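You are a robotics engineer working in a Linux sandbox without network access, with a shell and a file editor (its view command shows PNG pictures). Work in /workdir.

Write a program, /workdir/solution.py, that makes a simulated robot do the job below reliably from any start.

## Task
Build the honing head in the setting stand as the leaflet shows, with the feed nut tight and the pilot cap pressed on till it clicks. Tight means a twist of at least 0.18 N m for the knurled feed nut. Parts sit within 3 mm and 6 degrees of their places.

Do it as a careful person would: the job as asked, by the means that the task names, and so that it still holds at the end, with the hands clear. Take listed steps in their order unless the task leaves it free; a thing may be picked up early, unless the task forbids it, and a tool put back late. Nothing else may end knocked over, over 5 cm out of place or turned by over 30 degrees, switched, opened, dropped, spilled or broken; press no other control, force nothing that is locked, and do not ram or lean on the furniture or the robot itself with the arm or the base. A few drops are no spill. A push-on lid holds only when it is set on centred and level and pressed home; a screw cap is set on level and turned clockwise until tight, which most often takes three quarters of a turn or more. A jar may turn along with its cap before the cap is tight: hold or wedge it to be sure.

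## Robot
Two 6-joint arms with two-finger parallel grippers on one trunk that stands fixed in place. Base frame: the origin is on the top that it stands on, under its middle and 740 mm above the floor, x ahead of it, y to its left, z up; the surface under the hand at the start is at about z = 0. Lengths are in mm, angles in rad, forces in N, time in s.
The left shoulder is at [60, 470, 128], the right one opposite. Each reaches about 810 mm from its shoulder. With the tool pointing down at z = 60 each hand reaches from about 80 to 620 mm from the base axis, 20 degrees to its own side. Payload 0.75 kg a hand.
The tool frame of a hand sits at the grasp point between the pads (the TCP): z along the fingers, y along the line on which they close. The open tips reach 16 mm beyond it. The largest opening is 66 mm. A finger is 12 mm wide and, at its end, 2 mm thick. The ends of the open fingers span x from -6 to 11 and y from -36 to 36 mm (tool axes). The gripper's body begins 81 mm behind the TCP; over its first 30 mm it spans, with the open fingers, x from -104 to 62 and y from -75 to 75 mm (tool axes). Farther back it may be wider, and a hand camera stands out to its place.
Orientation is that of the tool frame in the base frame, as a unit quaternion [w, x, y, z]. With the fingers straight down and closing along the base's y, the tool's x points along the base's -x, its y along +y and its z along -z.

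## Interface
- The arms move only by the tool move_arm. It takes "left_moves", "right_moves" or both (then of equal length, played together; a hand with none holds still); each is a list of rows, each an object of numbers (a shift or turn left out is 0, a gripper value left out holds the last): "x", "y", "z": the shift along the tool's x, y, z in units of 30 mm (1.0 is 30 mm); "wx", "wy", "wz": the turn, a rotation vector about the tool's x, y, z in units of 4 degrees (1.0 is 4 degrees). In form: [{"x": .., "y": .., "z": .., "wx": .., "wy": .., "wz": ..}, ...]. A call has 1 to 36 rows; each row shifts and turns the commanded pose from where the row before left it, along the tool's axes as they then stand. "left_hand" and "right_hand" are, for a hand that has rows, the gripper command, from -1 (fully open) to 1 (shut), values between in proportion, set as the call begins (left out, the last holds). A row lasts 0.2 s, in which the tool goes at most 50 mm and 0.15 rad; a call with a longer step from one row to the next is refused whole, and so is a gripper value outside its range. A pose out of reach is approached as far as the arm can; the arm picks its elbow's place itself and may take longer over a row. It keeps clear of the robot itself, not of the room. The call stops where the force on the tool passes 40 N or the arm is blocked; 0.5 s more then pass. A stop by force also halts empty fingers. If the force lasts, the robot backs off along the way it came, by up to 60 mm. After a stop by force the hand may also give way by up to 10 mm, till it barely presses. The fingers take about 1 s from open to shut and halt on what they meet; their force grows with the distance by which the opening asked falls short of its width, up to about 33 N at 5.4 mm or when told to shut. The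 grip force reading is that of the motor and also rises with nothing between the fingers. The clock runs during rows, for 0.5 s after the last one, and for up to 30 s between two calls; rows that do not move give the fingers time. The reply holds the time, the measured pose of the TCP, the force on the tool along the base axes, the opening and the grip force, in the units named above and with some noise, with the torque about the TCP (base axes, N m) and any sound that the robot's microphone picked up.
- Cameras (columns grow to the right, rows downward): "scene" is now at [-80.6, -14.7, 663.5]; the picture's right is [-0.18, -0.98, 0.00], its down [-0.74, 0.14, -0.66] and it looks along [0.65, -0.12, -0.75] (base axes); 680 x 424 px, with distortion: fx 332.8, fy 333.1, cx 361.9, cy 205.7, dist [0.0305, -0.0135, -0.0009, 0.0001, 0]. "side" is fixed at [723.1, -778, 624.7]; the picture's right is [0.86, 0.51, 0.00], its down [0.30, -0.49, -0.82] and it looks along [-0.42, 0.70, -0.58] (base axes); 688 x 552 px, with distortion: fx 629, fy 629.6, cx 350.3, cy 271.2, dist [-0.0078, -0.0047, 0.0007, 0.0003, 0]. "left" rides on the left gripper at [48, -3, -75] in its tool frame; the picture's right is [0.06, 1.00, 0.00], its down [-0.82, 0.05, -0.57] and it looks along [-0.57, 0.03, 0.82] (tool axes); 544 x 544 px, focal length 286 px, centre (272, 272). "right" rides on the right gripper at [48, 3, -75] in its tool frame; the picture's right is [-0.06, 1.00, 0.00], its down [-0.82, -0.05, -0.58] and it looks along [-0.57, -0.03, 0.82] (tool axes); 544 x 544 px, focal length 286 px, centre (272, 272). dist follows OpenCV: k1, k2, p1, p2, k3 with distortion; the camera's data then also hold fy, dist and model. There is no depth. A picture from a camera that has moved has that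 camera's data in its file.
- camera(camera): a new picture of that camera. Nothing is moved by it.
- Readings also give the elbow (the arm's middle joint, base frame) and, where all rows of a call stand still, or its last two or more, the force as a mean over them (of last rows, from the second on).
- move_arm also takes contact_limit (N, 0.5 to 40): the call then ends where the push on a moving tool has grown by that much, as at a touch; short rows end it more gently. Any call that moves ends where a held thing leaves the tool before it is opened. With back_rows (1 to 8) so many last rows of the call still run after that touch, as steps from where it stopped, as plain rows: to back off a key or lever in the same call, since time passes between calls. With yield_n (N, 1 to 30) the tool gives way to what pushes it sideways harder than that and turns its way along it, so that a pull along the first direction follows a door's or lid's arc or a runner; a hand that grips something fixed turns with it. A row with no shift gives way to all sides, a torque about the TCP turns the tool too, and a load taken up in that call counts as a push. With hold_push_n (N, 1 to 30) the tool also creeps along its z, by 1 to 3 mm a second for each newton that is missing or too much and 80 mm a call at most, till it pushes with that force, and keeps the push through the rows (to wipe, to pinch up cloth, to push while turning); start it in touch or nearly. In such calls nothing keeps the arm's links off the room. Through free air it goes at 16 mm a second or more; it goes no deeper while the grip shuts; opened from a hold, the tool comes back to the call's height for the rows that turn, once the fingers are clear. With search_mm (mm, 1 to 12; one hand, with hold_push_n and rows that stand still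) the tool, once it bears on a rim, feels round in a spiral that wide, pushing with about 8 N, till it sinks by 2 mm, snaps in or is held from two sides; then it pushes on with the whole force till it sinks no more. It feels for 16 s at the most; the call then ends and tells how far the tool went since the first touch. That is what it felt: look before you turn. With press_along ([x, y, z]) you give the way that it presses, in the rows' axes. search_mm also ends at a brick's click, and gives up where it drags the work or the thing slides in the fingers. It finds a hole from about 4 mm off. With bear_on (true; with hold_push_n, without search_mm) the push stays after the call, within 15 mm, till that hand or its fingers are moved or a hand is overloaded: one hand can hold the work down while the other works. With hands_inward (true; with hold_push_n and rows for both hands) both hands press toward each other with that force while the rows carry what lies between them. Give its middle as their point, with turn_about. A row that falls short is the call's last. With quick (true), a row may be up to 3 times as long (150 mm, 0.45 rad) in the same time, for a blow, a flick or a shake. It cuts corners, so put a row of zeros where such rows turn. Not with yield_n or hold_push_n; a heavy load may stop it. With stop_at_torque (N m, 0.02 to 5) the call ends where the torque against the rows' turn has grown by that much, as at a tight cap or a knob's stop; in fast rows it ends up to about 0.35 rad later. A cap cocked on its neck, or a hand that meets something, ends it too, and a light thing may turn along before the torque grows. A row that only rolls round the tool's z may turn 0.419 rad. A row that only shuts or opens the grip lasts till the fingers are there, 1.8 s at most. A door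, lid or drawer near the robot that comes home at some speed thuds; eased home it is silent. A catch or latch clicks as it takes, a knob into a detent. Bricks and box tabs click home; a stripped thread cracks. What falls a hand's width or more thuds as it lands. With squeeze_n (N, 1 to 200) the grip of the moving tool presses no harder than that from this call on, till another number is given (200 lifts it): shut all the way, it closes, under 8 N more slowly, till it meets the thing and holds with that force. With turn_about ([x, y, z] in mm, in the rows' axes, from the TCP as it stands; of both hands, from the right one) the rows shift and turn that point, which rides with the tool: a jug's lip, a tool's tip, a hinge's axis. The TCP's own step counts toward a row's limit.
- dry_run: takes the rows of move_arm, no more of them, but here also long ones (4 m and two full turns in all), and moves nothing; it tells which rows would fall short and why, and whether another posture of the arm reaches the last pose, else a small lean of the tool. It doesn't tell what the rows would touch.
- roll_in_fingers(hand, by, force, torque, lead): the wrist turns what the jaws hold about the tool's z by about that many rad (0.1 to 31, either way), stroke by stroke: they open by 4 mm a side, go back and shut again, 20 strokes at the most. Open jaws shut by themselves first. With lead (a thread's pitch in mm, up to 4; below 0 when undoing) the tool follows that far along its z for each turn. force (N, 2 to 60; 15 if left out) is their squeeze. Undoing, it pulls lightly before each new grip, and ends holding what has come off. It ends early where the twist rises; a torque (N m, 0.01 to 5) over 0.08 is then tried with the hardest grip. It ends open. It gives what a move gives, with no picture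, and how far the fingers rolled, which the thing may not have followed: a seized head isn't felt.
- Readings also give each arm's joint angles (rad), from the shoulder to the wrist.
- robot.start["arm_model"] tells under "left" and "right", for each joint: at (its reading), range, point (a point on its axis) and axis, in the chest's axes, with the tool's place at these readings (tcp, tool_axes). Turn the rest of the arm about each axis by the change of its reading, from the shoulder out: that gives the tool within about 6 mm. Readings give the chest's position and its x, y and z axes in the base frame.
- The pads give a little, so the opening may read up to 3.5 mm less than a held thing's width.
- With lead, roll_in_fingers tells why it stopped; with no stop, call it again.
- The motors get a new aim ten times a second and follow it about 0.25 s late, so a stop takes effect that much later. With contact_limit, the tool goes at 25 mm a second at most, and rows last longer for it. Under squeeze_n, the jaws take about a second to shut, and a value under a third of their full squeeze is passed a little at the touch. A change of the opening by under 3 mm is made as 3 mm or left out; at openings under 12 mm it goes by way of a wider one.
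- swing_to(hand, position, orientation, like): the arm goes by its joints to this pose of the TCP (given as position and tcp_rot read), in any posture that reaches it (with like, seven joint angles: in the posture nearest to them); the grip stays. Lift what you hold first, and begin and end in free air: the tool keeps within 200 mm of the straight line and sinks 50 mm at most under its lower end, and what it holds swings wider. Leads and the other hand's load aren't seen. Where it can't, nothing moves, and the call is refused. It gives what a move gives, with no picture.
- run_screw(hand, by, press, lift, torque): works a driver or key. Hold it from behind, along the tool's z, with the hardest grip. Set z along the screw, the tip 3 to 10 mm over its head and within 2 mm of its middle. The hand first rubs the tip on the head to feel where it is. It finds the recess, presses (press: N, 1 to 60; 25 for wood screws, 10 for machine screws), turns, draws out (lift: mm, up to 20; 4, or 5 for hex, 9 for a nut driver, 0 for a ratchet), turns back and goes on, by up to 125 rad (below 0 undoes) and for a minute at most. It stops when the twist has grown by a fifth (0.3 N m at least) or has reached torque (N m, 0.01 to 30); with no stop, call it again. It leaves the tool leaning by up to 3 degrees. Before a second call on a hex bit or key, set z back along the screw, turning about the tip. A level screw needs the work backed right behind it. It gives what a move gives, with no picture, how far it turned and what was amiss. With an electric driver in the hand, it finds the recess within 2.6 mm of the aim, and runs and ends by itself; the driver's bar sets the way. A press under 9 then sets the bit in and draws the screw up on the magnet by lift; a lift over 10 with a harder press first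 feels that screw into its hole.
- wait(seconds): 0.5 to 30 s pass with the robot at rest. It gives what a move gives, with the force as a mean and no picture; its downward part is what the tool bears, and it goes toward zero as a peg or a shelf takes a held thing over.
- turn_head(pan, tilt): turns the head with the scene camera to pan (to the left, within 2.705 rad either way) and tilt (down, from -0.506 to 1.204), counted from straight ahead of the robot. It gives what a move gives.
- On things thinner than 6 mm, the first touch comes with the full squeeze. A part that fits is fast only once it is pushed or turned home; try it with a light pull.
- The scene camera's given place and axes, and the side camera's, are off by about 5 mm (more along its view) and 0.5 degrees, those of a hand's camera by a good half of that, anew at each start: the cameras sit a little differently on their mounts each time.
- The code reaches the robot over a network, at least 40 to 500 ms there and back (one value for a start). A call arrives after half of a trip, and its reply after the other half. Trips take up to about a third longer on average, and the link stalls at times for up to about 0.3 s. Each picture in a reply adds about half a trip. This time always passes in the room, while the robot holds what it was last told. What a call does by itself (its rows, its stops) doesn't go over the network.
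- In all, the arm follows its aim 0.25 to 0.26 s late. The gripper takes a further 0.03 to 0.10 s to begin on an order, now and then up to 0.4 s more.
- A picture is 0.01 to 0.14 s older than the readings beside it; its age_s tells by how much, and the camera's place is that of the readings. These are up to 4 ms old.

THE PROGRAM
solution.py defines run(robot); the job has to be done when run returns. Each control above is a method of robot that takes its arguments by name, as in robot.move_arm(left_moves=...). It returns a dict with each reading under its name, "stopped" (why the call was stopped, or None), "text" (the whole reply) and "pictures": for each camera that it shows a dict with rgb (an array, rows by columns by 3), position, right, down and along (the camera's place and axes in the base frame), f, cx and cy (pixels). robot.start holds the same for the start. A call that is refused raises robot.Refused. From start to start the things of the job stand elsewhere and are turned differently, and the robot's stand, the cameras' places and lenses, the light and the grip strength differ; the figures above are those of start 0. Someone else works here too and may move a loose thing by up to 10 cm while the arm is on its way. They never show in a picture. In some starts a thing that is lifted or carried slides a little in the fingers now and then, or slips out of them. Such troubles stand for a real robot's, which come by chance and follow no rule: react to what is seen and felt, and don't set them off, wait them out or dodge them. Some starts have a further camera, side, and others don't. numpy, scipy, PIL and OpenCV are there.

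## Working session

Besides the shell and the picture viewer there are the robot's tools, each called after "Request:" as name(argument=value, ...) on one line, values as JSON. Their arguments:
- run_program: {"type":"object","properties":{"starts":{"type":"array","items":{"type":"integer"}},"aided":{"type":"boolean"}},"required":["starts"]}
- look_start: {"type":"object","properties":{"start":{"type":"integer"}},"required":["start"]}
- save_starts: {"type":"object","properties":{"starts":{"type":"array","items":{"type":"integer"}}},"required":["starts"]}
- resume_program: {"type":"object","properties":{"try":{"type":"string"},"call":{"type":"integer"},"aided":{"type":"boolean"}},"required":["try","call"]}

Start 0 reads:
time: 0.0
left_position: [342.0, 86.3, 221.8]
left_tcp_rot: [-0.006, 0.003, 1.0, 0.009]
left_ft_force: [-0.8, 0.1, -0.5]
left_torque: [0.04, 0.02, 0.03]
left_opening: 65.9
left_grasp_force: 0.1
left_joint angles: [0.937, 0.452, 0.0, 0.955, 0.002, 1.758, 0.93]
left_elbow: [169.1, 320.9, 372.0]
right_position: [322.7, -143.8, 263.8]
right_tcp_rot: [-0.007, -0.004, 1.0, -0.008]
right_ft_force: [-0.4, -0.4, -0.6]
right_torque: [0.02, 0.0, 0.0]
right_opening: 65.9
right_grasp_force: 0.1
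right_joint angles: [0.892, 0.237, 0.0, 1.14, 0.002, 1.785, 0.885]
right_elbow: [141.1, -370.0, 406.0]
chest position: [-0.0, -0.2, 127.9]
chest axes: [[1.0, 0.0, 0.0], [0.0, 1.0, 0.0], [0.0, 0.0, 1.0]]
head pan, tilt: [-0.183, 0.846]
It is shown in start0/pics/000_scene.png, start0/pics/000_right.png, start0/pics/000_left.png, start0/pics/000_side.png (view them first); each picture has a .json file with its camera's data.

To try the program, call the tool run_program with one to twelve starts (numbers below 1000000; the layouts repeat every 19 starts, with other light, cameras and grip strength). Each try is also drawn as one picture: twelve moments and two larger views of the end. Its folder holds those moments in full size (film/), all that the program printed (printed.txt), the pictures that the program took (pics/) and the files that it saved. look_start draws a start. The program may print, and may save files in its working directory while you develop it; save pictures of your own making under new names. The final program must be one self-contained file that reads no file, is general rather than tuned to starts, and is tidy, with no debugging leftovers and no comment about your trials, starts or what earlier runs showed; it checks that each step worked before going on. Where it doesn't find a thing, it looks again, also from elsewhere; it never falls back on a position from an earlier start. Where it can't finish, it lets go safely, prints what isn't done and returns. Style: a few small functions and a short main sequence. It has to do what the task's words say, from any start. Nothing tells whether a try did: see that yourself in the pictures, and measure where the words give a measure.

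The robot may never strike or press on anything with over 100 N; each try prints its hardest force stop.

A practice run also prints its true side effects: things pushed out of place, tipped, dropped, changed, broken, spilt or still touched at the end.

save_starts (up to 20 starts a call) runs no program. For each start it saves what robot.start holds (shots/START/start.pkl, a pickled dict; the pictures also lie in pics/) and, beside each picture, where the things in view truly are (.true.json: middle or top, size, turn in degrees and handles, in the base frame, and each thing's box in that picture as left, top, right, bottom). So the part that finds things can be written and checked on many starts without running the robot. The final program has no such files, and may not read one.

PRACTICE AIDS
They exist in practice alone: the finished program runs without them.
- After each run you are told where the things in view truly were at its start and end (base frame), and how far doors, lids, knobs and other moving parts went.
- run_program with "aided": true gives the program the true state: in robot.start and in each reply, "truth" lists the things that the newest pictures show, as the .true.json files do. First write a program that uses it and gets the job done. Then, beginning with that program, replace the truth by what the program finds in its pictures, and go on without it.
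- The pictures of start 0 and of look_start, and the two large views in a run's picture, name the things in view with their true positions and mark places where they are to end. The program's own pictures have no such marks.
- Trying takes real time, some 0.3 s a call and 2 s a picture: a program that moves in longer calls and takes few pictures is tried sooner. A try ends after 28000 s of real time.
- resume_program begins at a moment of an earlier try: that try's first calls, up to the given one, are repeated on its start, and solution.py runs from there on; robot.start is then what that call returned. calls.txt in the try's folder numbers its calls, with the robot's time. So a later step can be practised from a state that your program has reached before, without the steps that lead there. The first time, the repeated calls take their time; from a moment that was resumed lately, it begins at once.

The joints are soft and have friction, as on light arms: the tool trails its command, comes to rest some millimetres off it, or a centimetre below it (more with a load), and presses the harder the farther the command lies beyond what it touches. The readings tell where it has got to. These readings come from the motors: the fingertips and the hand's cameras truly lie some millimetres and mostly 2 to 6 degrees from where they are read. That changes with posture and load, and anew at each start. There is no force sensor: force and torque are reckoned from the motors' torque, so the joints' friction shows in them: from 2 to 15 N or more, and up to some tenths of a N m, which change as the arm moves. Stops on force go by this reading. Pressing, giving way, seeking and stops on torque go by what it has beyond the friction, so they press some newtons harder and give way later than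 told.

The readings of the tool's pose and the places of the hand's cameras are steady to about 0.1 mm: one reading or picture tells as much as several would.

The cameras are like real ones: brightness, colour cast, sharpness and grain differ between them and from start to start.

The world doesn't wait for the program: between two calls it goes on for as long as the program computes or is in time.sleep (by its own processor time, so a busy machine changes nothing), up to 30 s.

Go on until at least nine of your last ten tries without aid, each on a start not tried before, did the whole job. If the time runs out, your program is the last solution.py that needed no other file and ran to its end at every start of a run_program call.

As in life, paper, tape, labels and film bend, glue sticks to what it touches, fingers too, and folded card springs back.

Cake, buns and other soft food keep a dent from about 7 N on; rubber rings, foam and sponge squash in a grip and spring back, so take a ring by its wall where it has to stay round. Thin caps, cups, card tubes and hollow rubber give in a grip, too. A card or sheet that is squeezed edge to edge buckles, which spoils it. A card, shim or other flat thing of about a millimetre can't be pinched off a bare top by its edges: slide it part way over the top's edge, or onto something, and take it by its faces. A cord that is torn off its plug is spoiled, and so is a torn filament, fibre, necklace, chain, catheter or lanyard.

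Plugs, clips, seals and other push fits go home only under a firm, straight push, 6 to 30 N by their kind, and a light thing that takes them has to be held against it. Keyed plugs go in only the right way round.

```bash
cd /workdir; ls -laR . | head -50; cat start0/pics/*.json; nproc; free -g; python3 -V
```

```text
.:
total 16
drwxr-xr-x  4 agent agent 4096 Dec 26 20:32 .
drwxr-xr-x 22 root  root  4096 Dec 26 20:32 ..
drwxr-xr-x  2 agent agent 4096 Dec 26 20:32 pics
drwxr-xr-x  3 agent agent 4096 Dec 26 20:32 start0

./pics:
total 8
drwxr-xr-x 2 agent agent 4096 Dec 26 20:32 .
drwxr-xr-x 4 agent agent 4096 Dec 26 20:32 ..

./start0:
total 12
drwxr-xr-x 3 agent agent 4096 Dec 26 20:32 .
drwxr-xr-x 4 agent agent 4096 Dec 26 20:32 ..
drwxr-xr-x 2 agent agent 4096 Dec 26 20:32 pics

./start0/pics:
total 1572
drwxr-xr-x 2 agent agent   4096 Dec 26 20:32 .
drwxr-xr-x 3 agent agent   4096 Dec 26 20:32 ..
-rw-r--r-- 1 agent agent    193 Jan  1  1970 000_left.json
-rw-r--r-- 1 agent agent 341245 Jan  1  1970 000_left.png
-rw-r--r-- 1 agent agent    198 Jan  1  1970 000_right.json
-rw-r--r-- 1 agent agent 367523 Jan  1  1970 000_right.png
-rw-r--r-- 1 agent agent    275 Jan  1  1970 000_scene.json
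-rw-r--r-- 1 agent agent 372467 Jan  1  1970 000_scene.png
-rw-r--r-- 1 agent agent    274 Jan  1  1970 000_side.json
-rw-r--r-- 1 agent agent 497325 Jan  1  1970 000_side.png
{"position": [294.7, 82.7, 297.5], "right": [-0.0547, 0.9984, 0.0182], "down": [0.824, 0.0348, 0.5655], "along": [0.5639, 0.0459, -0.8245], "f": 285.7, "cx": 272.0, "cy": 272.0, "age_s": 0.027}{"position": [276.8, -140.3, 339.9], "right": [0.0526, 0.9985, -0.0157], "down": [0.8243, -0.0345, 0.5653], "along": [0.5638, -0.0427, -0.8248], "f": 285.7, "cx": 272.0, "cy": 272.0, "age_s": 0.048}{"position": [-80.6, -14.7, 663.5], "right": [-0.1822, -0.9833, 0.0], "down": [-0.7366, 0.1365, -0.6624], "along": [0.6513, -0.1207, -0.7491], "f": 332.8, "cx": 361.9, "cy": 205.7, "fy": 333.1, "dist": [0.0305, -0.0135, -0.0009, 0.0001, 0], "model": "radial", "age_s": 0.023}{"position": [723.1, -778.0, 624.7], "right": [0.8575, 0.5145, 0.0], "down": [0.2959, -0.4932, -0.8181], "along": [-0.4209, 0.7015, -0.5751], "f": 629.0, "cx": 350.3, "cy": 271.2, "fy": 629.6, "dist": [-0.0078, -0.0047, 0.0007, 0.0003, 0], "model": "radial", "age_s": 0.061}2
               total        used        free      shared  buff/cache   available
Mem:               3           0           3           0           0           3
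Swap:              0           0           0
Python 3.13.15
```

View /workdir/start0/pics/000_scene.png

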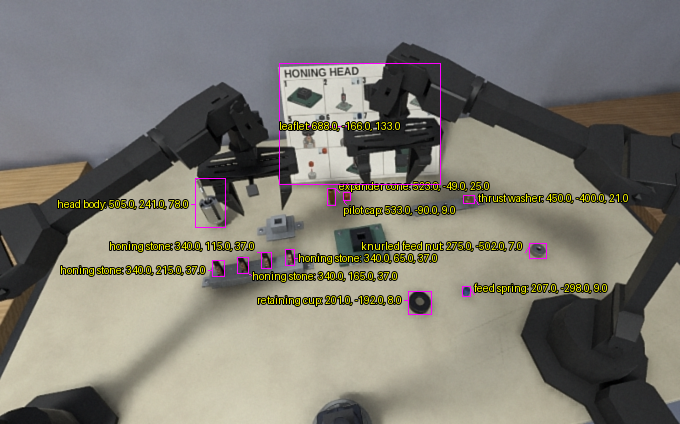

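View /workdir/start0/pics/000_right.png

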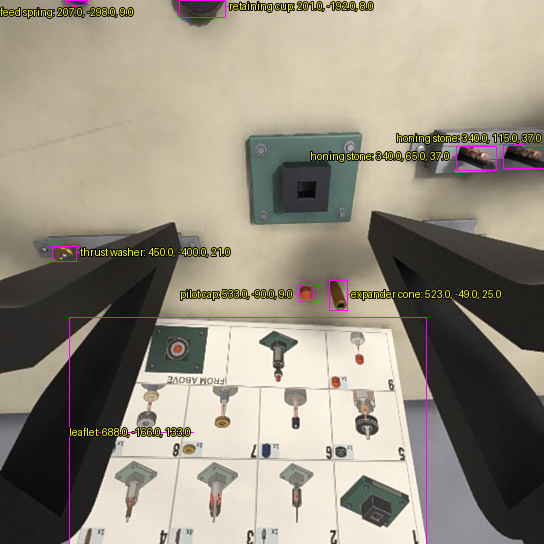

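View /workdir/start0/pics/000_left.png

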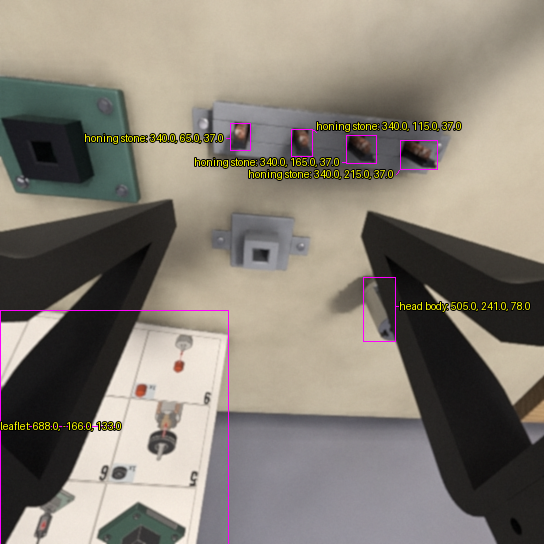

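View /workdir/start0/pics/000_side.png

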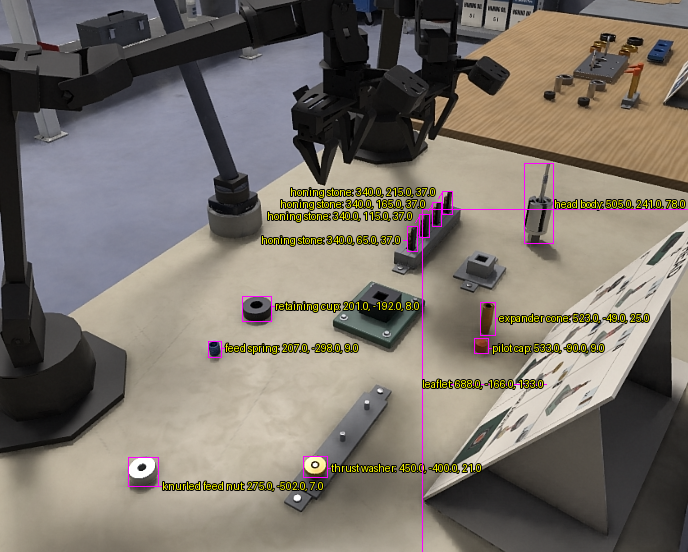

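Request:
save_starts(starts=[0,1,2,3,4,5,6,7,8,9,10,11,12,13,14,15,16,17,18])

```text
shots/0: start.pkl, pics/000_scene.true.json, pics/000_right.true.json, pics/000_left.true.json, pics/000_side.true.json
shots/1: start.pkl, pics/000_scene.true.json, pics/000_right.true.json, pics/000_left.true.json, pics/000_side.true.json
shots/2: start.pkl, pics/000_scene.true.json, pics/000_right.true.json, pics/000_left.true.json, pics/000_side.true.json
shots/3: start.pkl, pics/000_scene.true.json, pics/000_right.true.json, pics/000_left.true.json, pics/000_side.true.json
shots/4: start.pkl, pics/000_scene.true.json, pics/000_right.true.json, pics/000_left.true.json, pics/000_side.true.json
shots/5: start.pkl, pics/000_scene.true.json, pics/000_right.true.json, pics/000_left.true.json, pics/000_side.true.json
shots/6: start.pkl, pics/000_scene.true.json, pics/000_right.true.json, pics/000_left.true.json, pics/000_side.true.json
shots/7: start.pkl, pics/000_scene.true.json, pics/000_right.true.json, pics/000_left.true.json, pics/000_side.true.json
shots/8: start.pkl, pics/000_scene.true.json, pics/000_right.true.json, pics/000_left.true.json, pics/000_side.true.json
shots/9: start.pkl, pics/000_scene.true.json, pics/000_right.true.json, pics/000_left.true.json, pics/000_side.true.json
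shots/10: start.pkl, pics/000_scene.true.json, pics/000_right.true.json, pics/000_left.true.json, pics/000_side.true.json
shots/11: start.pkl, pics/000_scene.true.json, pics/000_right.true.json, pics/000_left.true.json, pics/000_side.true.json
shots/12: start.pkl, pics/000_scene.true.json, pics/000_right.true.json, pics/000_left.true.json, pics/000_side.true.json
shots/13: start.pkl, pics/000_scene.true.json, pics/000_right.true.json, pics/000_left.true.json, pics/000_side.true.json
shots/14: start.pkl, pics/000_scene.true.json, pics/000_right.true.json, pics/000_left.true.json, pics/000_side.true.json
shots/15: start.pkl, pics/000_scene.true.json, pics/000_right.true.json, pics/000_left.true.json, pics/000_side.true.json
shots/16: start.pkl, pics/000_scene.true.json, pics/000_right.true.json, pics/000_left.true.json, pics/000_side.true.json
shots/17: start.pkl, pics/000_scene.true.json, pics/000_right.true.json, pics/000_left.true.json, pics/000_side.true.json
shots/18: start.pkl, pics/000_scene.true.json, pics/000_right.true.json, pics/000_left.true.json, pics/000_side.true.json
```

```bash
cd /workdir; ls -R shots/0; cat shots/0/pics/000_scene.true.json; echo; python3 -c "
import pickle
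d=pickle.load(open('shots/0/start.pkl','rb'))
for k,v in d.items():
    if k=='pictures':
        for c,p in v.items(): print(c,{a:(b if a!='rgb' else b.shape) for a,b in p.items()})
    else: print(k,':',v)
"; pip list 2>/dev/null
```

```text
shots/0:
pics
start.pkl

shots/0/pics:
000_left.json
000_left.png
000_left.true.json
000_right.json
000_right.png
000_right.true.json
000_scene.json
000_scene.png
000_scene.true.json
000_side.json
000_side.png
000_side.true.json
{"time_s": 0.0, "things": [{"name": "head body", "centre": [505.0, 241.0, 78.0], "size": [42.0, 42.0, 156.0], "yaw": 127.0, "tilt": 0, "foot_top_z": [0.0, 156.0], "box": [195, 178, 225, 227]}, {"name": "honing stone", "centre": [340.0, 215.0, 37.0], "size": [12.0, 12.0, 62.0], "yaw": 180.0, "tilt": 0, "foot_top_z": [6.0, 68.0], "box": [212, 260, 224, 276]}, {"name": "honing stone", "centre": [340.0, 165.0, 37.0], "size": [12.0, 12.0, 62.0], "yaw": 180.0, "tilt": 0, "foot_top_z": [6.0, 68.0], "box": [237, 257, 248, 273]}, {"name": "honing stone", "centre": [340.0, 115.0, 37.0], "size": [12.0, 12.0, 62.0], "yaw": 180.0, "tilt": 0, "foot_top_z": [6.0, 68.0], "box": [261, 252, 271, 268]}, {"name": "honing stone", "centre": [340.0, 65.0, 37.0], "size": [12.0, 12.0, 62.0], "yaw": 180.0, "tilt": 0, "foot_top_z": [6.0, 68.0], "box": [285, 249, 294, 265]}, {"name": "expander cone", "centre": [523.0, -49.0, 25.0], "size": [17.0, 17.0, 50.0], "yaw": -18.0, "tilt": 0, "foot_top_z": [0.0, 50.0], "box": [327, 188, 335, 205]}, {"name": "retaining cup", "centre": [201.0, -192.0, 8.0], "size": [45.0, 45.0, 16.0], "yaw": 164.0, "tilt": 0, "foot_top_z": [0.0, 16.0], "box": [408, 291, 431, 314]}, {"name": "feed spring", "centre": [207.0, -298.0, 9.0], "size": [16.0, 16.0, 18.0], "yaw": 45.0, "tilt": 0, "foot_top_z": [0.0, 18.0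], "box": [462, 286, 470, 296]}, {"name": "thrust washer", "centre": [450.0, -400.0, 21.0], "size": [26.0, 26.0, 6.0], "yaw": -90.0, "tilt": 0, "foot_top_z": [18.0, 24.0], "box": [463, 195, 474, 203]}, {"name": "knurled feed nut", "centre": [275.0, -502.0, 7.0], "size": [32.0, 32.0, 14.0], "yaw": 81.0, "tilt": 0, "foot_top_z": [0.0, 14.0], "box": [529, 243, 546, 258]}, {"name": "pilot cap", "centre": [533.0, -90.0, 9.0], "size": [18.0, 18.0, 18.0], "yaw": 147.0, "tilt": 0, "foot_top_z": [0.0, 18.0], "box": [343, 192, 350, 200]}, {"name": "leaflet", "centre": [688.0, -166.0, 133.0], "size": [420.0, 193.0, 265.0], "yaw": -96.0, "tilt": 0, "foot_top_z": [0.0, 265.0], "box": [279, 63, 440, 184]}]}
stopped : None
text : time: 0.0
left_position: [342.0, 86.3, 221.8]
left_tcp_rot: [-0.006, 0.003, 1.0, 0.009]
left_ft_force: [-0.8, 0.1, -0.5]
left_torque: [0.04, 0.02, 0.03]
left_opening: 65.9
left_grasp_force: 0.1
left_joint angles: [0.937, 0.452, 0.0, 0.955, 0.002, 1.758, 0.93]
left_elbow: [169.1, 320.9, 372.0]
right_position: [322.7, -143.8, 263.8]
right_tcp_rot: [-0.007, -0.004, 1.0, -0.008]
right_ft_force: [-0.4, -0.4, -0.6]
right_torque: [0.02, 0.0, 0.0]
right_opening: 65.9
right_grasp_force: 0.1
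right_joint angles: [0.892, 0.237, 0.0, 1.14, 0.002, 1.785, 0.885]
right_elbow: [141.1, -370.0, 406.0]
chest position: [-0.0, -0.2, 127.9]
chest axes: [[1.0, 0.0, 0.0], [0.0, 1.0, 0.0], [0.0, 0.0, 1.0]]
head pan, tilt: [-0.183, 0.846]
time : 0.0
left_position : [342.0, 86.3, 221.8]
left_tcp_rot : [-0.006, 0.003, 1.0, 0.009]
left_ft_force : [-0.8, 0.1, -0.5]
left_torque : [0.04, 0.02, 0.03]
left_opening : 65.9
left_grasp_force : 0.1
left_joint angles : [0.937, 0.452, 0.0, 0.955, 0.002, 1.758, 0.93]
left_elbow : [169.1, 320.9, 372.0]
right_position : [322.7, -143.8, 263.8]
right_tcp_rot : [-0.007, -0.004, 1.0, -0.008]
right_ft_force : [-0.4, -0.4, -0.6]
right_torque : [0.02, 0.0, 0.0]
right_opening : 65.9
right_grasp_force : 0.1
right_joint angles : [0.892, 0.237, 0.0, 1.14, 0.002, 1.785, 0.885]
right_elbow : [141.1, -370.0, 406.0]
chest position : [-0.0, -0.2, 127.9]
chest axes : [[1.0, 0.0, 0.0], [0.0, 1.0, 0.0], [0.0, 0.0, 1.0]]
head pan, tilt : [-0.183, 0.846]
scene {'position': array([-80.6, -14.7, 663.5]), 'right': array([-0.1822, -0.9833,  0.    ]), 'down': array([-0.7366,  0.1365, -0.6624]), 'along': array([ 0.6513, -0.1207, -0.7491]), 'f': 332.8, 'cx': 361.9, 'cy': 205.7, 'fy': 333.1, 'dist': array([ 0.0305, -0.0135, -0.0009,  0.0001,  0.    ]), 'model': 'radial', 'age_s': 0.023, 'rgb': (424, 680, 3)}
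right {'position': array([ 276.8, -140.3,  339.9]), 'right': array([ 0.0526,  0.9985, -0.0157]), 'down': array([ 0.8243, -0.0345,  0.5653]), 'along': array([ 0.5638, -0.0427, -0.8248]), 'f': 285.7, 'cx': 272.0, 'cy': 272.0, 'age_s': 0.048, 'rgb': (544, 544, 3)}
left {'position': array([294.7,  82.7, 297.5]), 'right': array([-0.0547,  0.9984,  0.0182]), 'down': array([0.824 , 0.0348, 0.5655]), 'along': array([ 0.5639,  0.0459, -0.8245]), 'f': 285.7, 'cx': 272.0, 'cy': 272.0, 'age_s': 0.027, 'rgb': (544, 544, 3)}
side {'position': array([ 723.1, -778. ,  624.7]), 'right': array([0.8575, 0.5145, 0.    ]), 'down': array([ 0.2959, -0.4932, -0.8181]), 'along': array([-0.4209,  0.7015, -0.5751]), 'f': 629.0, 'cx': 350.3, 'cy': 271.2, 'fy': 629.6, 'dist': array([-0.0078, -0.0047,  0.0007,  0.0003,  0.    ]), 'model': 'radial', 'age_s': 0.061, 'rgb': (552, 688, 3)}
arm_model : {'left': {'at': [0.93672, 0.45134, 0.0, 0.95417, 0.00087, 1.7579, 0.93078], 'range': [[-3.05433, 3.05433], [-1.81514, 1.22173], [0.0, 0.0], [0.03491, 3.10669], [-3.05433, 3.05433], [-1.8326, 2.19911], [-3.05433, 3.05433]], 'point': [[60.0, 470.0, -48.0], [60.0, 470.0, 0.0], [60.0, 470.0, 0.0], [169.3, 321.4, 244.0], [286.1, 162.5, 276.9], [344.6, 83.0, 293.4], [343.1, 84.8, 188.6]], 'axis': [[0.0, 0.0, -1.0], [0.8057, 0.5924, 0.0], [0.0, 0.0, 0.0], [0.8057, 0.5924, 0.0], [-0.5843, 0.7947, -0.1645], [0.8057, 0.5923, -0.0009], [0.0136, -0.017, 0.9998]], 'slides': [False, False, False, False, False, False, False], 'tcp': [341.9, 86.4, 93.7], 'tool_axes': [[-0.9999, 0.0053, 0.0129], [0.0056, 0.9998, 0.017], [-0.0128, 0.017, -0.9998]]}, 'right': {'at': [0.89186, 0.23736, 0.0, 1.1397, 0.00105, 1.78547, 0.88471], 'range': [[-3.05433, 3.05433], [-1.81514, 1.22173], [0.0, 0.0], [0.03491, 3.10669], [-3.05433, 3.05433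], [-1.8326, 2.19911], [-3.05433, 3.05433]], 'point': [[60.0, -470.0, -48.0], [60.0, -470.0, 0.0], [60.0, -470.0, 0.0], [140.6, -370.1, 277.6], [263.9, -217.3, 316.2], [325.5, -141.0, 335.4], [324.0, -142.6, 230.7]], 'axis': [[0.0, 0.0, 1.0], [-0.7783, 0.6279, 0.0], [0.0, 0.0, 0.0], [-0.7783, 0.6279, 0.0], [0.6162, 0.7637, 0.1926], [-0.7784, 0.6278, 0.0011], [-0.0139, -0.0155, -0.9998]], 'slides': [False, False, False, False, False, False, False], 'tcp': [322.8, -144.0, 135.7], 'tool_axes': [[-0.9999, -0.0066, 0.0132], [-0.0068, 0.9999, -0.0154], [-0.0131, -0.0155, -0.9998]]}}
```

```bash
cd /workdir; python3 -c "
import pickle,json,glob
for s in range(19):
    d=pickle.load(open(f'shots/{s}/start.pkl','rb'))
    print('---',s,list(d['pictures']),d['left_position'],d['right_position'],d['head pan, tilt'], d['chest position'], d['pictures']['scene']['rgb'].shape, d['pictures']['scene']['f'], d['pictures']['scene']['position'], d['pictures']['left']['rgb'].shape, d['pictures']['left']['f'])
    seen={}
    for f in glob.glob(f'shots/{s}/pics/*.true.json'):
        for t in json.load(open(f))['things']:
            seen[(t['name'],tuple(t['centre']))]=t
    for k in sorted(seen): 
        t=seen[k];print('   ',t['name'],t['centre'],t['size'],t['yaw'],t['tilt'])
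" > layouts.txt; head -80 layouts.txt; python3 -c "
import importlib
for m in 'numpy scipy PIL cv2 matplotlib sklearn torch skimage mujoco numba'.split():
    try: print(m, importlib.import_module(m).__version__)
    except Exception as e: print(m,'no')
"; which gcc g++ cc
```

```text
--- 0 ['scene', 'right', 'left', 'side'] [342.0, 86.3, 221.8] [322.7, -143.8, 263.8] [-0.183, 0.846] [-0.0, -0.2, 127.9] (424, 680, 3) 332.8 [-80.6 -14.7 663.5] (544, 544, 3) 285.7
    expander cone [523.0, -49.0, 25.0] [17.0, 17.0, 50.0] -18.0 0
    feed spring [207.0, -298.0, 9.0] [16.0, 16.0, 18.0] 45.0 0
    head body [505.0, 241.0, 78.0] [42.0, 42.0, 156.0] 127.0 0
    honing stone [340.0, 65.0, 37.0] [12.0, 12.0, 62.0] 180.0 0
    honing stone [340.0, 115.0, 37.0] [12.0, 12.0, 62.0] 180.0 0
    honing stone [340.0, 165.0, 37.0] [12.0, 12.0, 62.0] 180.0 0
    honing stone [340.0, 215.0, 37.0] [12.0, 12.0, 62.0] 180.0 0
    knurled feed nut [275.0, -502.0, 7.0] [32.0, 32.0, 14.0] 81.0 0
    leaflet [688.0, -166.0, 133.0] [420.0, 193.0, 265.0] -96.0 0
    pilot cap [533.0, -90.0, 9.0] [18.0, 18.0, 18.0] 147.0 0
    retaining cup [201.0, -192.0, 8.0] [45.0, 45.0, 16.0] 164.0 0
    thrust washer [450.0, -400.0, 21.0] [26.0, 26.0, 6.0] -90.0 0
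--- 1 ['scene', 'right', 'left', 'side'] [396.6, 468.6, 276.7] [324.0, -416.2, 282.9] [-0.236, 0.937] [0.1, -0.0, 128.0] (424, 680, 3) 312.1 [-86.6 -17.6 656.4] (544, 544, 3) 285.7
    expander cone [235.0, -248.0, 25.0] [17.0, 17.0, 50.0] 168.0 0
    feed spring [443.0, -166.0, 9.0] [16.0, 16.0, 18.0] -167.0 0
    head body [193.0, 107.0, 78.0] [42.0, 42.0, 156.0] 30.0 0
    honing stone [240.0, 65.0, 37.0] [12.0, 12.0, 62.0] 180.0 0
    honing stone [240.0, 115.0, 37.0] [12.0, 12.0, 62.0] 180.0 0
    honing stone [240.0, 165.0, 37.0] [12.0, 12.0, 62.0] 180.0 0
    honing stone [240.0, 215.0, 37.0] [12.0, 12.0, 62.0] 180.0 0
    knurled feed nut [380.0, -31.0, 7.0] [32.0, 32.0, 14.0] 164.0 0
    pilot cap [308.0, -214.0, 9.0] [18.0, 18.0, 18.0] -18.0 0
    retaining cup [203.0, -517.0, 8.0] [45.0, 45.0, 16.0] -85.0 0
    thrust washer [350.0, -400.0, 21.0] [26.0, 26.0, 6.0] -90.0 0
--- 2 ['scene', 'right', 'left', 'side'] [349.3, 45.0, 220.8] [347.4, -231.8, 223.1] [-0.148, 1.065] [0.1, -0.2, 128.0] (424, 680, 3) 316.4 [-93.5 -10.  647.4] (544, 544, 3) 285.7
    expander cone [78.0, -70.0, 25.0] [17.0, 17.0, 50.0] -31.0 0
    feed spring [225.0, -166.0, 9.0] [16.0, 16.0, 18.0] 53.0 0
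    head body [126.0, 300.0, 78.0] [42.0, 42.0, 156.0] -11.0 0
    honing stone [190.0, 115.0, 37.0] [12.0, 12.0, 62.0] 180.0 0
    honing stone [190.0, 165.0, 37.0] [12.0, 12.0, 62.0] 180.0 0
    honing stone [190.0, 215.0, 37.0] [12.0, 12.0, 62.0] 180.0 0
    honing stone [190.0, 265.0, 37.0] [12.0, 12.0, 62.0] 180.0 0
    knurled feed nut [357.0, -282.0, 7.0] [32.0, 32.0, 14.0] -20.0 0
    leaflet [528.0, -55.0, 133.0] [420.0, 193.0, 265.0] -85.0 0
    pilot cap [4.0, -237.0, 9.0] [18.0, 18.0, 18.0] 8.0 0
    retaining cup [188.0, -344.0, 8.0] [45.0, 45.0, 16.0] -163.0 0
    thrust washer [300.0, -350.0, 21.0] [26.0, 26.0, 6.0] -90.0 0
--- 3 ['scene', 'right', 'left', 'side'] [394.0, 469.2, 201.9] [342.6, -453.2, 313.0] [-0.36, 1.066] [-0.0, -0.1, 128.1] (424, 680, 3) 352.7 [-97.2 -23.7 647.2] (544, 544, 3) 285.7
    expander cone [198.0, -90.0, 25.0] [17.0, 17.0, 50.0] 9.0 0
    feed spring [185.0, -411.0, 9.0] [16.0, 16.0, 18.0] 163.0 0
    head body [315.0, 79.0, 78.0] [42.0, 42.0, 156.0] -14.0 0
    honing stone [240.0, 15.0, 37.0] [12.0, 12.0, 62.0] -180.0 0
    honing stone [240.0, 65.0, 37.0] [12.0, 12.0, 62.0] -180.0 0
    honing stone [240.0, 115.0, 37.0] [12.0, 12.0, 62.0] -180.0 0
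    honing stone [240.0, 165.0, 37.0] [12.0, 12.0, 62.0] -180.0 0
    knurled feed nut [192.0, -148.0, 7.0] [32.0, 32.0, 14.0] 176.0 0
    leaflet [554.0, -248.0, 133.0] [420.0, 193.0, 265.0] -91.0 0
    pilot cap [285.0, -461.0, 9.0] [18.0, 18.0, 18.0] 17.0 0
    retaining cup [309.0, -52.0, 8.0] [45.0, 45.0, 16.0] 174.0 0
    thrust washer [350.0, -450.0, 21.0] [26.0, 26.0, 6.0] -90.0 0
--- 4 ['scene', 'right', 'left', 'side'] [337.8, 104.9, 247.8] [395.3, -469.0, 240.9] [-0.304, 1.201] [0.1, 0.0, 128.0] (424, 680, 3) 279.5 [-105.4  -17.1  638.8] (544, 544, 3) 285.7
    expander cone [49.0, -351.0, 25.0] [17.0, 17.0, 50.0] -1.0 0
    feed spring [161.0, -79.0, 9.0] [16.0, 16.0, 18.0] 65.0 0
    head body [96.0, -14.0, 78.0] [42.0, 42.0, 156.0] -129.0 0
    honing stone [190.0, 115.0, 37.0] [12.0, 12.0, 62.0] 180.0 0
    honing stone [190.0, 165.0, 37.0] [12.0, 12.0, 62.0] 180.0 0
    honing stone [190.0, 215.0, 37.0] [12.0, 12.0, 62.0] 180.0 0
    honing stone [190.0, 265.0, 37.0] [12.0, 12.0, 62.0] 180.0 0
    knurled feed nut [233.0, -373.0, 7.0] [32.0, 32.0, 14.0] 135.0 0
    leaflet [483.0, -57.0, 133.0] [420.0, 193.0, 265.0] -87.0 0
    pilot cap [154.0, -150.0, 9.0] [18.0, 18.0, 18.0] 46.0 0
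    retaining cup [292.0, 27.0, 8.0] [45.0, 45.0, 16.0] -114.0 0
    thrust washer [300.0, -350.0, 21.0] [26.0, 26.0, 6.0] -90.0 0
--- 5 ['scene', 'right', 'left', 'side'] [341.9, 86.6, 220.8] [348.1, -230.5, 223.4] [0.019, 1.093] [0.2, -0.0, 127.9] (424, 680, 3) 327.0 [-94.8   1.3 645.4] (544, 544, 3) 285.7
    expander cone [366.0, -74.0, 25.0] [17.0, 17.0, 50.0] 166.0 0
    feed spring [364.0, -35.0, 9.0] [16.0, 16.0, 18.0] 174.0 0
    head body [307.0, -78.0, 78.0] [42.0, 42.0, 156.0] -124.0 0
    honing stone [190.0, 115.0, 37.0] [12.0, 12.0, 62.0] 180.0 0
    honing stone [190.0, 165.0, 37.0] [12.0, 12.0, 62.0] 180.0 0
    honing stone [190.0, 215.0, 37.0] [12.0, 12.0, 62.0] 180.0 0
    honing stone [190.0, 265.0, 37.0] [12.0, 12.0, 62.0] 180.0 0
    knurled feed nut [41.0, -217.0, 7.0] [32.0, 32.0, 14.0] -67.0 0
    leaflet [539.0, -82.0, 133.0] [420.0, 193.0, 265.0] -95.0 0
    pilot cap [372.0, -196.0, 9.0] [18.0, 18.0, 18.0] -164.0 0
    retaining cup [101.0, -150.0, 8.0] [45.0, 45.0, 16.0] 19.0 0
    thrust washer [301.0, -290.0, 16.0] [26.0, 26.0, 6.0] -90.0 37
--- 6 ['scene', 'right', 'left', 'side'] [287.7, -1.1, 220.0] [385.4, -362.8, 264.5] [-0.284, 1.056] [0.2, -0.1, 127.9] (424, 680, 3) 331.3 [-94.9 -19.1 647.8] (544, 544, 3) 285.7
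    expander cone [361.0, -22.0, 25.0] [17.0, 17.0, 50.0] 8.0 0
    feed spring [469.0, -240.0, 9.0] [16.0, 16.0, 18.0] -51.0 0
numpy 2.3.5
scipy 1.16.1
PIL 12.3.0
cv2 4.12.0
matplotlib no
sklearn no
torch no
skimage no
mujoco 3.10.0
numba nowhich: no gcc in (/usr/local/sbin:/usr/local/bin:/usr/sbin:/usr/bin:/sbin:/bin)
which: no g++ in (/usr/local/sbin:/usr/local/bin:/usr/sbin:/usr/bin:/sbin:/bin)
which: no cc in (/usr/local/sbin:/usr/local/bin:/usr/sbin:/usr/bin:/sbin:/bin)
```

```bash
cd /workdir; sed -n 80,300p layouts.txt | sed 's/honing stone/st/' | cut -c1-175; python3 -c "
import cv2,numpy as np
ims=[cv2.resize(cv2.imread(f'shots/{s}/pics/000_scene.png'),(680,424)) for s in range(1,10)]
cv2.imwrite('pics/m1.png',np.vstack([np.hstack(ims[i*3:i*3+3]) for i in range(3)]))
ims=[cv2.resize(cv2.imread(f'shots/{s}/pics/000_scene.png'),(680,424)) for s in range(10,19)]
cv2.imwrite('pics/m2.png',np.vstack([np.hstack(ims[i*3:i*3+3]) for i in range(3)]))
"
```

```text
    feed spring [469.0, -240.0, 9.0] [16.0, 16.0, 18.0] -51.0 0
    head body [200.0, 168.0, 78.0] [42.0, 42.0, 156.0] 166.0 0
    st [290.0, 65.0, 37.0] [12.0, 12.0, 62.0] -180.0 0
    st [290.0, 115.0, 37.0] [12.0, 12.0, 62.0] -180.0 0
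    st [290.0, 165.0, 37.0] [12.0, 12.0, 62.0] -180.0 0
    st [290.0, 215.0, 37.0] [12.0, 12.0, 62.0] -180.0 0
    knurled feed nut [256.0, -269.0, 7.0] [32.0, 32.0, 14.0] -27.0 0
    leaflet [639.0, 19.0, 133.0] [420.0, 193.0, 265.0] -96.0 0
    pilot cap [349.0, -487.0, 9.0] [18.0, 18.0, 18.0] 98.0 0
    retaining cup [326.0, -194.0, 8.0] [45.0, 45.0, 16.0] 35.0 0
    thrust washer [400.0, -400.0, 21.0] [26.0, 26.0, 6.0] -90.0 0
--- 7 ['scene', 'right', 'left', 'side'] [341.2, 91.1, 254.7] [313.8, -160.8, 223.0] [-0.337, 0.892] [-0.1, -0.1, 128.0] (424, 680, 3) 271.6 [-86.1 -25.8 659.8] (544, 544, 3) 
    expander cone [303.0, -224.0, 25.0] [17.0, 17.0, 50.0] 0.0 0
    feed spring [383.0, -8.0, 9.0] [16.0, 16.0, 18.0] -107.0 0
    head body [242.0, 136.0, 78.0] [42.0, 42.0, 156.0] -26.0 0
    st [340.0, 65.0, 37.0] [12.0, 12.0, 62.0] 180.0 0
    st [340.0, 115.0, 37.0] [12.0, 12.0, 62.0] 180.0 0
    st [340.0, 165.0, 37.0] [12.0, 12.0, 62.0] 180.0 0
    st [340.0, 215.0, 37.0] [12.0, 12.0, 62.0] 180.0 0
    knurled feed nut [165.0, -362.0, 7.0] [32.0, 32.0, 14.0] 88.0 0
    leaflet [678.0, 21.0, 133.0] [420.0, 193.0, 265.0] -92.0 0
    pilot cap [486.0, -133.0, 9.0] [18.0, 18.0, 18.0] -171.0 0
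    retaining cup [168.0, -127.0, 8.0] [45.0, 45.0, 16.0] 48.0 0
    thrust washer [450.0, -400.0, 21.0] [26.0, 26.0, 6.0] -90.0 0
--- 8 ['scene', 'right', 'left', 'side'] [338.3, 99.0, 221.4] [350.7, -301.6, 282.5] [-0.066, 1.145] [-0.0, 0.1, 128.1] (424, 680, 3) 360.8 [-98.6  -4.1 642.2] (544, 544, 3) 2
    expander cone [292.0, -113.0, 25.0] [17.0, 17.0, 50.0] -63.0 0
    feed spring [78.0, -188.0, 9.0] [16.0, 16.0, 18.0] 51.0 0
    head body [131.0, 72.0, 78.0] [42.0, 42.0, 156.0] 38.0 0
    st [190.0, 115.0, 37.0] [12.0, 12.0, 62.0] -180.0 0
    st [190.0, 165.0, 37.0] [12.0, 12.0, 62.0] -180.0 0
    st [190.0, 215.0, 37.0] [12.0, 12.0, 62.0] -180.0 0
    st [190.0, 265.0, 37.0] [12.0, 12.0, 62.0] -180.0 0
    knurled feed nut [-11.0, -86.0, 7.0] [32.0, 32.0, 14.0] 140.0 0
    leaflet [537.0, 3.0, 133.0] [420.0, 193.0, 265.0] -97.0 0
    pilot cap [381.0, -220.0, 9.0] [18.0, 18.0, 18.0] 58.0 0
    retaining cup [89.0, -117.0, 8.0] [45.0, 45.0, 16.0] 64.0 0
    thrust washer [300.0, -350.0, 21.0] [26.0, 26.0, 6.0] -90.0 0
--- 9 ['scene', 'right', 'left', 'side'] [286.4, 20.9, 220.2] [271.8, -226.2, 320.9] [-0.049, 0.777] [0.1, 0.0, 128.0] (424, 680, 3) 288.8 [-75.9  -4.2 669.2] (544, 544, 3) 28
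    expander cone [336.0, -444.0, 25.0] [17.0, 17.0, 50.0] 16.0 0
    feed spring [288.0, -148.0, 9.0] [16.0, 16.0, 18.0] -79.0 0
    head body [278.0, -75.0, 78.0] [42.0, 42.0, 156.0] -53.0 0
    st [340.0, 65.0, 37.0] [12.0, 12.0, 62.0] -180.0 0
    st [340.0, 115.0, 37.0] [12.0, 12.0, 62.0] -180.0 0
    st [340.0, 165.0, 37.0] [12.0, 12.0, 62.0] -180.0 0
    st [340.0, 215.0, 37.0] [12.0, 12.0, 62.0] -180.0 0
    knurled feed nut [510.0, -255.0, 7.0] [32.0, 32.0, 14.0] -22.0 0
    leaflet [666.0, -153.0, 133.0] [420.0, 193.0, 265.0] -89.0 0
    pilot cap [280.0, -418.0, 9.0] [18.0, 18.0, 18.0] 64.0 0
    retaining cup [452.0, -70.0, 8.0] [45.0, 45.0, 16.0] 14.0 0
    thrust washer [450.0, -400.0, 21.0] [26.0, 26.0, 6.0] -90.0 0
--- 10 ['scene', 'right', 'left', 'side'] [350.9, 31.8, 225.7] [358.9, -212.9, 222.9] [-0.386, 0.939] [-0.3, -0.1, 128.1] (424, 680, 3) 303.3 [-90.2 -28.4 656.2] (544, 544, 3)
    expander cone [384.0, -285.0, 31.0] [17.0, 17.0, 50.0] -96.0 0
    feed spring [413.0, -192.0, 9.0] [16.0, 16.0, 18.0] -51.0 0
    head body [362.0, 154.0, 78.0] [42.0, 42.0, 156.0] -11.0 0
    st [290.0, 65.0, 37.0] [12.0, 12.0, 62.0] 180.0 0
    st [290.0, 115.0, 37.0] [12.0, 12.0, 62.0] 180.0 0
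    st [290.0, 165.0, 37.0] [12.0, 12.0, 62.0] 180.0 0
    st [290.0, 215.0, 37.0] [12.0, 12.0, 62.0] 180.0 0
    knurled feed nut [491.0, -415.0, 7.0] [32.0, 32.0, 14.0] 175.0 0
    leaflet [648.0, 8.0, 133.0] [420.0, 193.0, 265.0] -90.0 0
    pilot cap [195.0, -304.0, 9.0] [18.0, 18.0, 18.0] -159.0 0
    retaining cup [124.0, -44.0, 8.0] [45.0, 45.0, 16.0] -30.0 0
    thrust washer [403.0, -368.0, 9.0] [26.0, 26.0, 6.0] -95.0 0
--- 11 ['scene', 'right', 'left', 'side'] [349.9, 40.7, 220.2] [345.0, -298.7, 294.0] [-0.328, 1.192] [0.1, -0.0, 128.1] (424, 680, 3) 366.7 [-105.2  -18.6  639.3] (544, 544, 
    expander cone [188.0, -328.0, 25.0] [17.0, 17.0, 50.0] 113.0 0
    feed spring [196.0, -170.0, 9.0] [16.0, 16.0, 18.0] 79.0 0
    head body [76.0, -140.0, 78.0] [42.0, 42.0, 156.0] 53.0 0
    st [190.0, 65.0, 37.0] [12.0, 12.0, 62.0] 180.0 0
    st [190.0, 115.0, 37.0] [12.0, 12.0, 62.0] 180.0 0
    st [190.0, 165.0, 37.0] [12.0, 12.0, 62.0] 180.0 0
    st [190.0, 215.0, 37.0] [12.0, 12.0, 62.0] 180.0 0
    knurled feed nut [212.0, -255.0, 7.0] [32.0, 32.0, 14.0] -83.0 0
    leaflet [531.0, -213.0, 133.0] [420.0, 193.0, 265.0] -88.0 0
    pilot cap [150.0, -152.0, 9.0] [18.0, 18.0, 18.0] -171.0 0
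    retaining cup [339.0, -28.0, 8.0] [45.0, 45.0, 16.0] 131.0 0
    thrust washer [300.0, -400.0, 21.0] [26.0, 26.0, 6.0] -90.0 0
--- 12 ['scene', 'right', 'left', 'side'] [288.7, -7.1, 209.6] [303.9, -350.8, 317.7] [0.175, 1.075] [0.1, -0.0, 127.9] (424, 680, 3) 323.5 [-94.5  11.6 646.6] (544, 544, 3) 2
    expander cone [432.0, -122.0, 25.0] [17.0, 17.0, 50.0] 4.0 0
    feed spring [324.0, -206.0, 9.0] [16.0, 16.0, 18.0] -47.0 0
    head body [58.0, 144.0, 78.0] [42.0, 42.0, 156.0] 57.0 0
    st [240.0, 65.0, 37.0] [12.0, 12.0, 62.0] -180.0 0
    st [240.0, 115.0, 37.0] [12.0, 12.0, 62.0] -180.0 0
    st [240.0, 165.0, 37.0] [12.0, 12.0, 62.0] -180.0 0
    st [240.0, 215.0, 37.0] [12.0, 12.0, 62.0] -180.0 0
    knurled feed nut [429.0, -251.0, 7.0] [32.0, 32.0, 14.0] -113.0 0
    leaflet [612.0, -4.0, 133.0] [420.0, 193.0, 265.0] -89.0 0
    pilot cap [234.0, -255.0, 9.0] [18.0, 18.0, 18.0] 16.0 0
    retaining cup [66.0, -274.0, 8.0] [45.0, 45.0, 16.0] 7.0 0
    thrust washer [348.0, -345.0, 17.0] [26.0, 26.0, 6.0] -85.0 46
--- 13 ['scene', 'right', 'left', 'side'] [349.3, 43.5, 220.6] [342.1, -239.6, 223.3] [-0.162, 1.136] [0.2, -0.0, 128.1] (424, 680, 3) 314.8 [-98.8 -10.  642.6] (544, 544, 3) 
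    expander cone [321.0, -28.0, 25.0] [17.0, 17.0, 50.0] -20.0 0
    feed spring [201.0, -43.0, 9.0] [16.0, 16.0, 18.0] -160.0 0
    head body [90.0, 32.0, 78.0] [42.0, 42.0, 156.0] 50.0 0
    st [240.0, 65.0, 37.0] [12.0, 12.0, 62.0] 180.0 0
    st [240.0, 115.0, 37.0] [12.0, 12.0, 62.0] 180.0 0
    st [240.0, 165.0, 37.0] [12.0, 12.0, 62.0] 180.0 0
    st [240.0, 215.0, 37.0] [12.0, 12.0, 62.0] 180.0 0
    knurled feed nut [365.0, -177.0, 7.0] [32.0, 32.0, 14.0] -178.0 0
    leaflet [597.0, -127.0, 133.0] [420.0, 193.0, 265.0] -85.0 0
    pilot cap [259.0, -183.0, 9.0] [18.0, 18.0, 18.0] 85.0 0
    retaining cup [389.0, -103.0, 8.0] [45.0, 45.0, 16.0] 30.0 0
    thrust washer [351.0, -352.0, 15.0] [26.0, 26.0, 6.0] -97.0 35
--- 14 ['scene', 'right', 'left', 'side'] [344.0, 77.6, 221.1] [338.7, -243.7, 224.0] [-0.187, 0.983] [-0.0, -0.1, 128.1] (424, 680, 3) 290.7 [-88.5 -13.4 653.1] (544, 544, 3)
    expander cone [232.0, -229.0, 25.0] [17.0, 17.0, 50.0] -3.0 0
    feed spring [209.0, -306.0, 9.0] [16.0, 16.0, 18.0] -88.0 0
    head body [463.0, 124.0, 21.0] [42.0, 42.0, 156.0] -93.0 90
    st [190.0, 115.0, 37.0] [12.0, 12.0, 62.0] 180.0 0
    st [190.0, 165.0, 37.0] [12.0, 12.0, 62.0] 180.0 0
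    st [190.0, 215.0, 37.0] [12.0, 12.0, 62.0] 180.0 0
    st [190.0, 265.0, 37.0] [12.0, 12.0, 62.0] 180.0 0
    knurled feed nut [368.0, -159.0, 7.0] [32.0, 32.0, 14.0] -86.0 0
    leaflet [547.0, -130.0, 133.0] [420.0, 193.0, 265.0] -88.0 0
    pilot cap [103.0, -309.0, 9.0] [18.0, 18.0, 18.0] -147.0 0
    retaining cup [300.0, -61.0, 8.0] [45.0, 45.0, 16.0] -128.0 0
    thrust washer [304.0, -255.0, 9.0] [26.0, 26.0, 6.0] -85.0 0
--- 15 ['scene', 'right', 'left', 'side'] [286.8, 16.4, 220.6] [306.7, -285.5, 343.1] [-0.253, 0.981] [0.1, 0.0, 128.0] (424, 680, 3) 296.9 [-89.5 -18.2 653.3] (544, 544, 3) 2
    expander cone [152.0, -78.0, 25.0] [17.0, 17.0, 50.0] -40.0 0
    feed spring [178.0, -363.0, 9.0] [16.0, 16.0, 18.0] 124.0 0
    head body [245.0, -125.0, 78.0] [42.0, 42.0, 156.0] 54.0 0
    st [190.0, 115.0, 37.0] [12.0, 12.0, 62.0] -180.0 0
    st [190.0, 165.0, 37.0] [12.0, 12.0, 62.0] -180.0 0
    st [190.0, 215.0, 37.0] [12.0, 12.0, 62.0] -180.0 0
    st [190.0, 265.0, 37.0] [12.0, 12.0, 62.0] -180.0 0
    knurled feed nut [427.0, -192.0, 7.0] [32.0, 32.0, 14.0] -93.0 0
    leaflet [457.0, 78.0, 133.0] [420.0, 193.0, 265.0] -83.0 0
    pilot cap [306.0, -149.0, 9.0] [18.0, 18.0, 18.0] 71.0 0
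    retaining cup [525.0, -250.0, 8.0] [45.0, 45.0, 16.0] 140.0 0
    thrust washer [296.0, -328.0, 9.0] [26.0, 26.0, 6.0] -89.0 0
--- 16 ['scene', 'right', 'left', 'side'] [343.1, 80.9, 221.2] [334.5, -251.5, 280.5] [-0.016, 1.082] [-0.0, 0.0, 128.0] (424, 680, 3) 277.5 [-94.   -1.1 646.1] (544, 544, 3) 
    expander cone [268.0, -346.0, 25.0] [17.0, 17.0, 50.0] 142.0 0
    feed spring [178.0, -56.0, 9.0] [16.0, 16.0, 18.0] 172.0 0
    head body [433.0, 20.0, 78.0] [42.0, 42.0, 156.0] 67.0 0
    st [240.0, 115.0, 37.0] [12.0, 12.0, 62.0] -180.0 0
    st [240.0, 165.0, 37.0] [12.0, 12.0, 62.0] -180.0 0
    st [240.0, 215.0, 37.0] [12.0, 12.0, 62.0] -180.0 0
    st [240.0, 265.0, 37.0] [12.0, 12.0, 62.0] -180.0 0
    knurled feed nut [207.0, -242.0, 7.0] [32.0, 32.0, 14.0] 16.0 0
    leaflet [595.0, -31.0, 133.0] [420.0, 193.0, 265.0] -93.0 0
    pilot cap [398.0, -227.0, 9.0] [18.0, 18.0, 18.0] -76.0 0
    retaining cup [243.0, -151.0, 8.0] [45.0, 45.0, 16.0] 123.0 0
    thrust washer [353.0, -334.0, 16.0] [26.0, 26.0, 6.0] -94.0 36
--- 17 ['scene', 'right', 'left', 'side'] [394.7, 471.0, 202.5] [262.6, -327.0, 352.9] [-0.372, 1.065] [-0.1, 0.0, 127.9] (424, 680, 3) 347.3 [-97.4 -24.4 647.3] (544, 544, 3)
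    expander cone [84.0, -5.0, 25.0] [17.0, 17.0, 50.0] -100.0 0
    feed spring [197.0, -410.0, 9.0] [16.0, 16.0, 18.0] -23.0 0
    head body [313.0, -173.0, 78.0] [42.0, 42.0, 156.0] 67.0 0
    st [140.0, 65.0, 37.0] [12.0, 12.0, 62.0] -180.0 0
    st [140.0, 115.0, 37.0] [12.0, 12.0, 62.0] -180.0 0
    st [140.0, 165.0, 37.0] [12.0, 12.0, 62.0] -180.0 0
    st [140.0, 215.0, 37.0] [12.0, 12.0, 62.0] -180.0 0
    knurled feed nut [37.0, -147.0, 7.0] [32.0, 32.0, 14.0] 143.0 0
    leaflet [510.0, -129.0, 133.0] [420.0, 193.0, 265.0] -92.0 0
    pilot cap [301.0, -358.0, 9.0] [18.0, 18.0, 18.0] -7.0 0
    retaining cup [154.0, -228.0, 8.0] [45.0, 45.0, 16.0] 175.0 0
    thrust washer [250.0, -400.0, 21.0] [26.0, 26.0, 6.0] -90.0 0
--- 18 ['scene', 'right', 'left', 'side'] [285.6, 41.6, 268.3] [285.6, -306.6, 319.6] [-0.086, 1.115] [0.0, 0.1, 128.1] (424, 680, 3) 344.8 [-96.6  -5.4 644. ] (544, 544, 3) 2
    expander cone [260.0, 46.0, 25.0] [17.0, 17.0, 50.0] -66.0 0
    feed spring [325.0, -137.0, 9.0] [16.0, 16.0, 18.0] 24.0 0
    head body [285.0, -12.0, 78.0] [42.0, 42.0, 156.0] -89.0 0
    st [190.0, 115.0, 37.0] [12.0, 12.0, 62.0] 180.0 0
    st [190.0, 165.0, 37.0] [12.0, 12.0, 62.0] 180.0 0
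    st [190.0, 215.0, 37.0] [12.0, 12.0, 62.0] 180.0 0
    st [190.0, 265.0, 37.0] [12.0, 12.0, 62.0] 180.0 0
    knurled feed nut [348.0, -52.0, 7.0] [32.0, 32.0, 14.0] 9.0 0
    leaflet [540.0, -47.0, 133.0] [420.0, 193.0, 265.0] -92.0 0
    pilot cap [220.0, -285.0, 9.0] [18.0, 18.0, 18.0] -96.0 0
    retaining cup [66.0, -165.0, 8.0] [45.0, 45.0, 16.0] -43.0 0
    thrust washer [300.0, -350.0, 21.0] [26.0, 26.0, 6.0] -90.0 0
```

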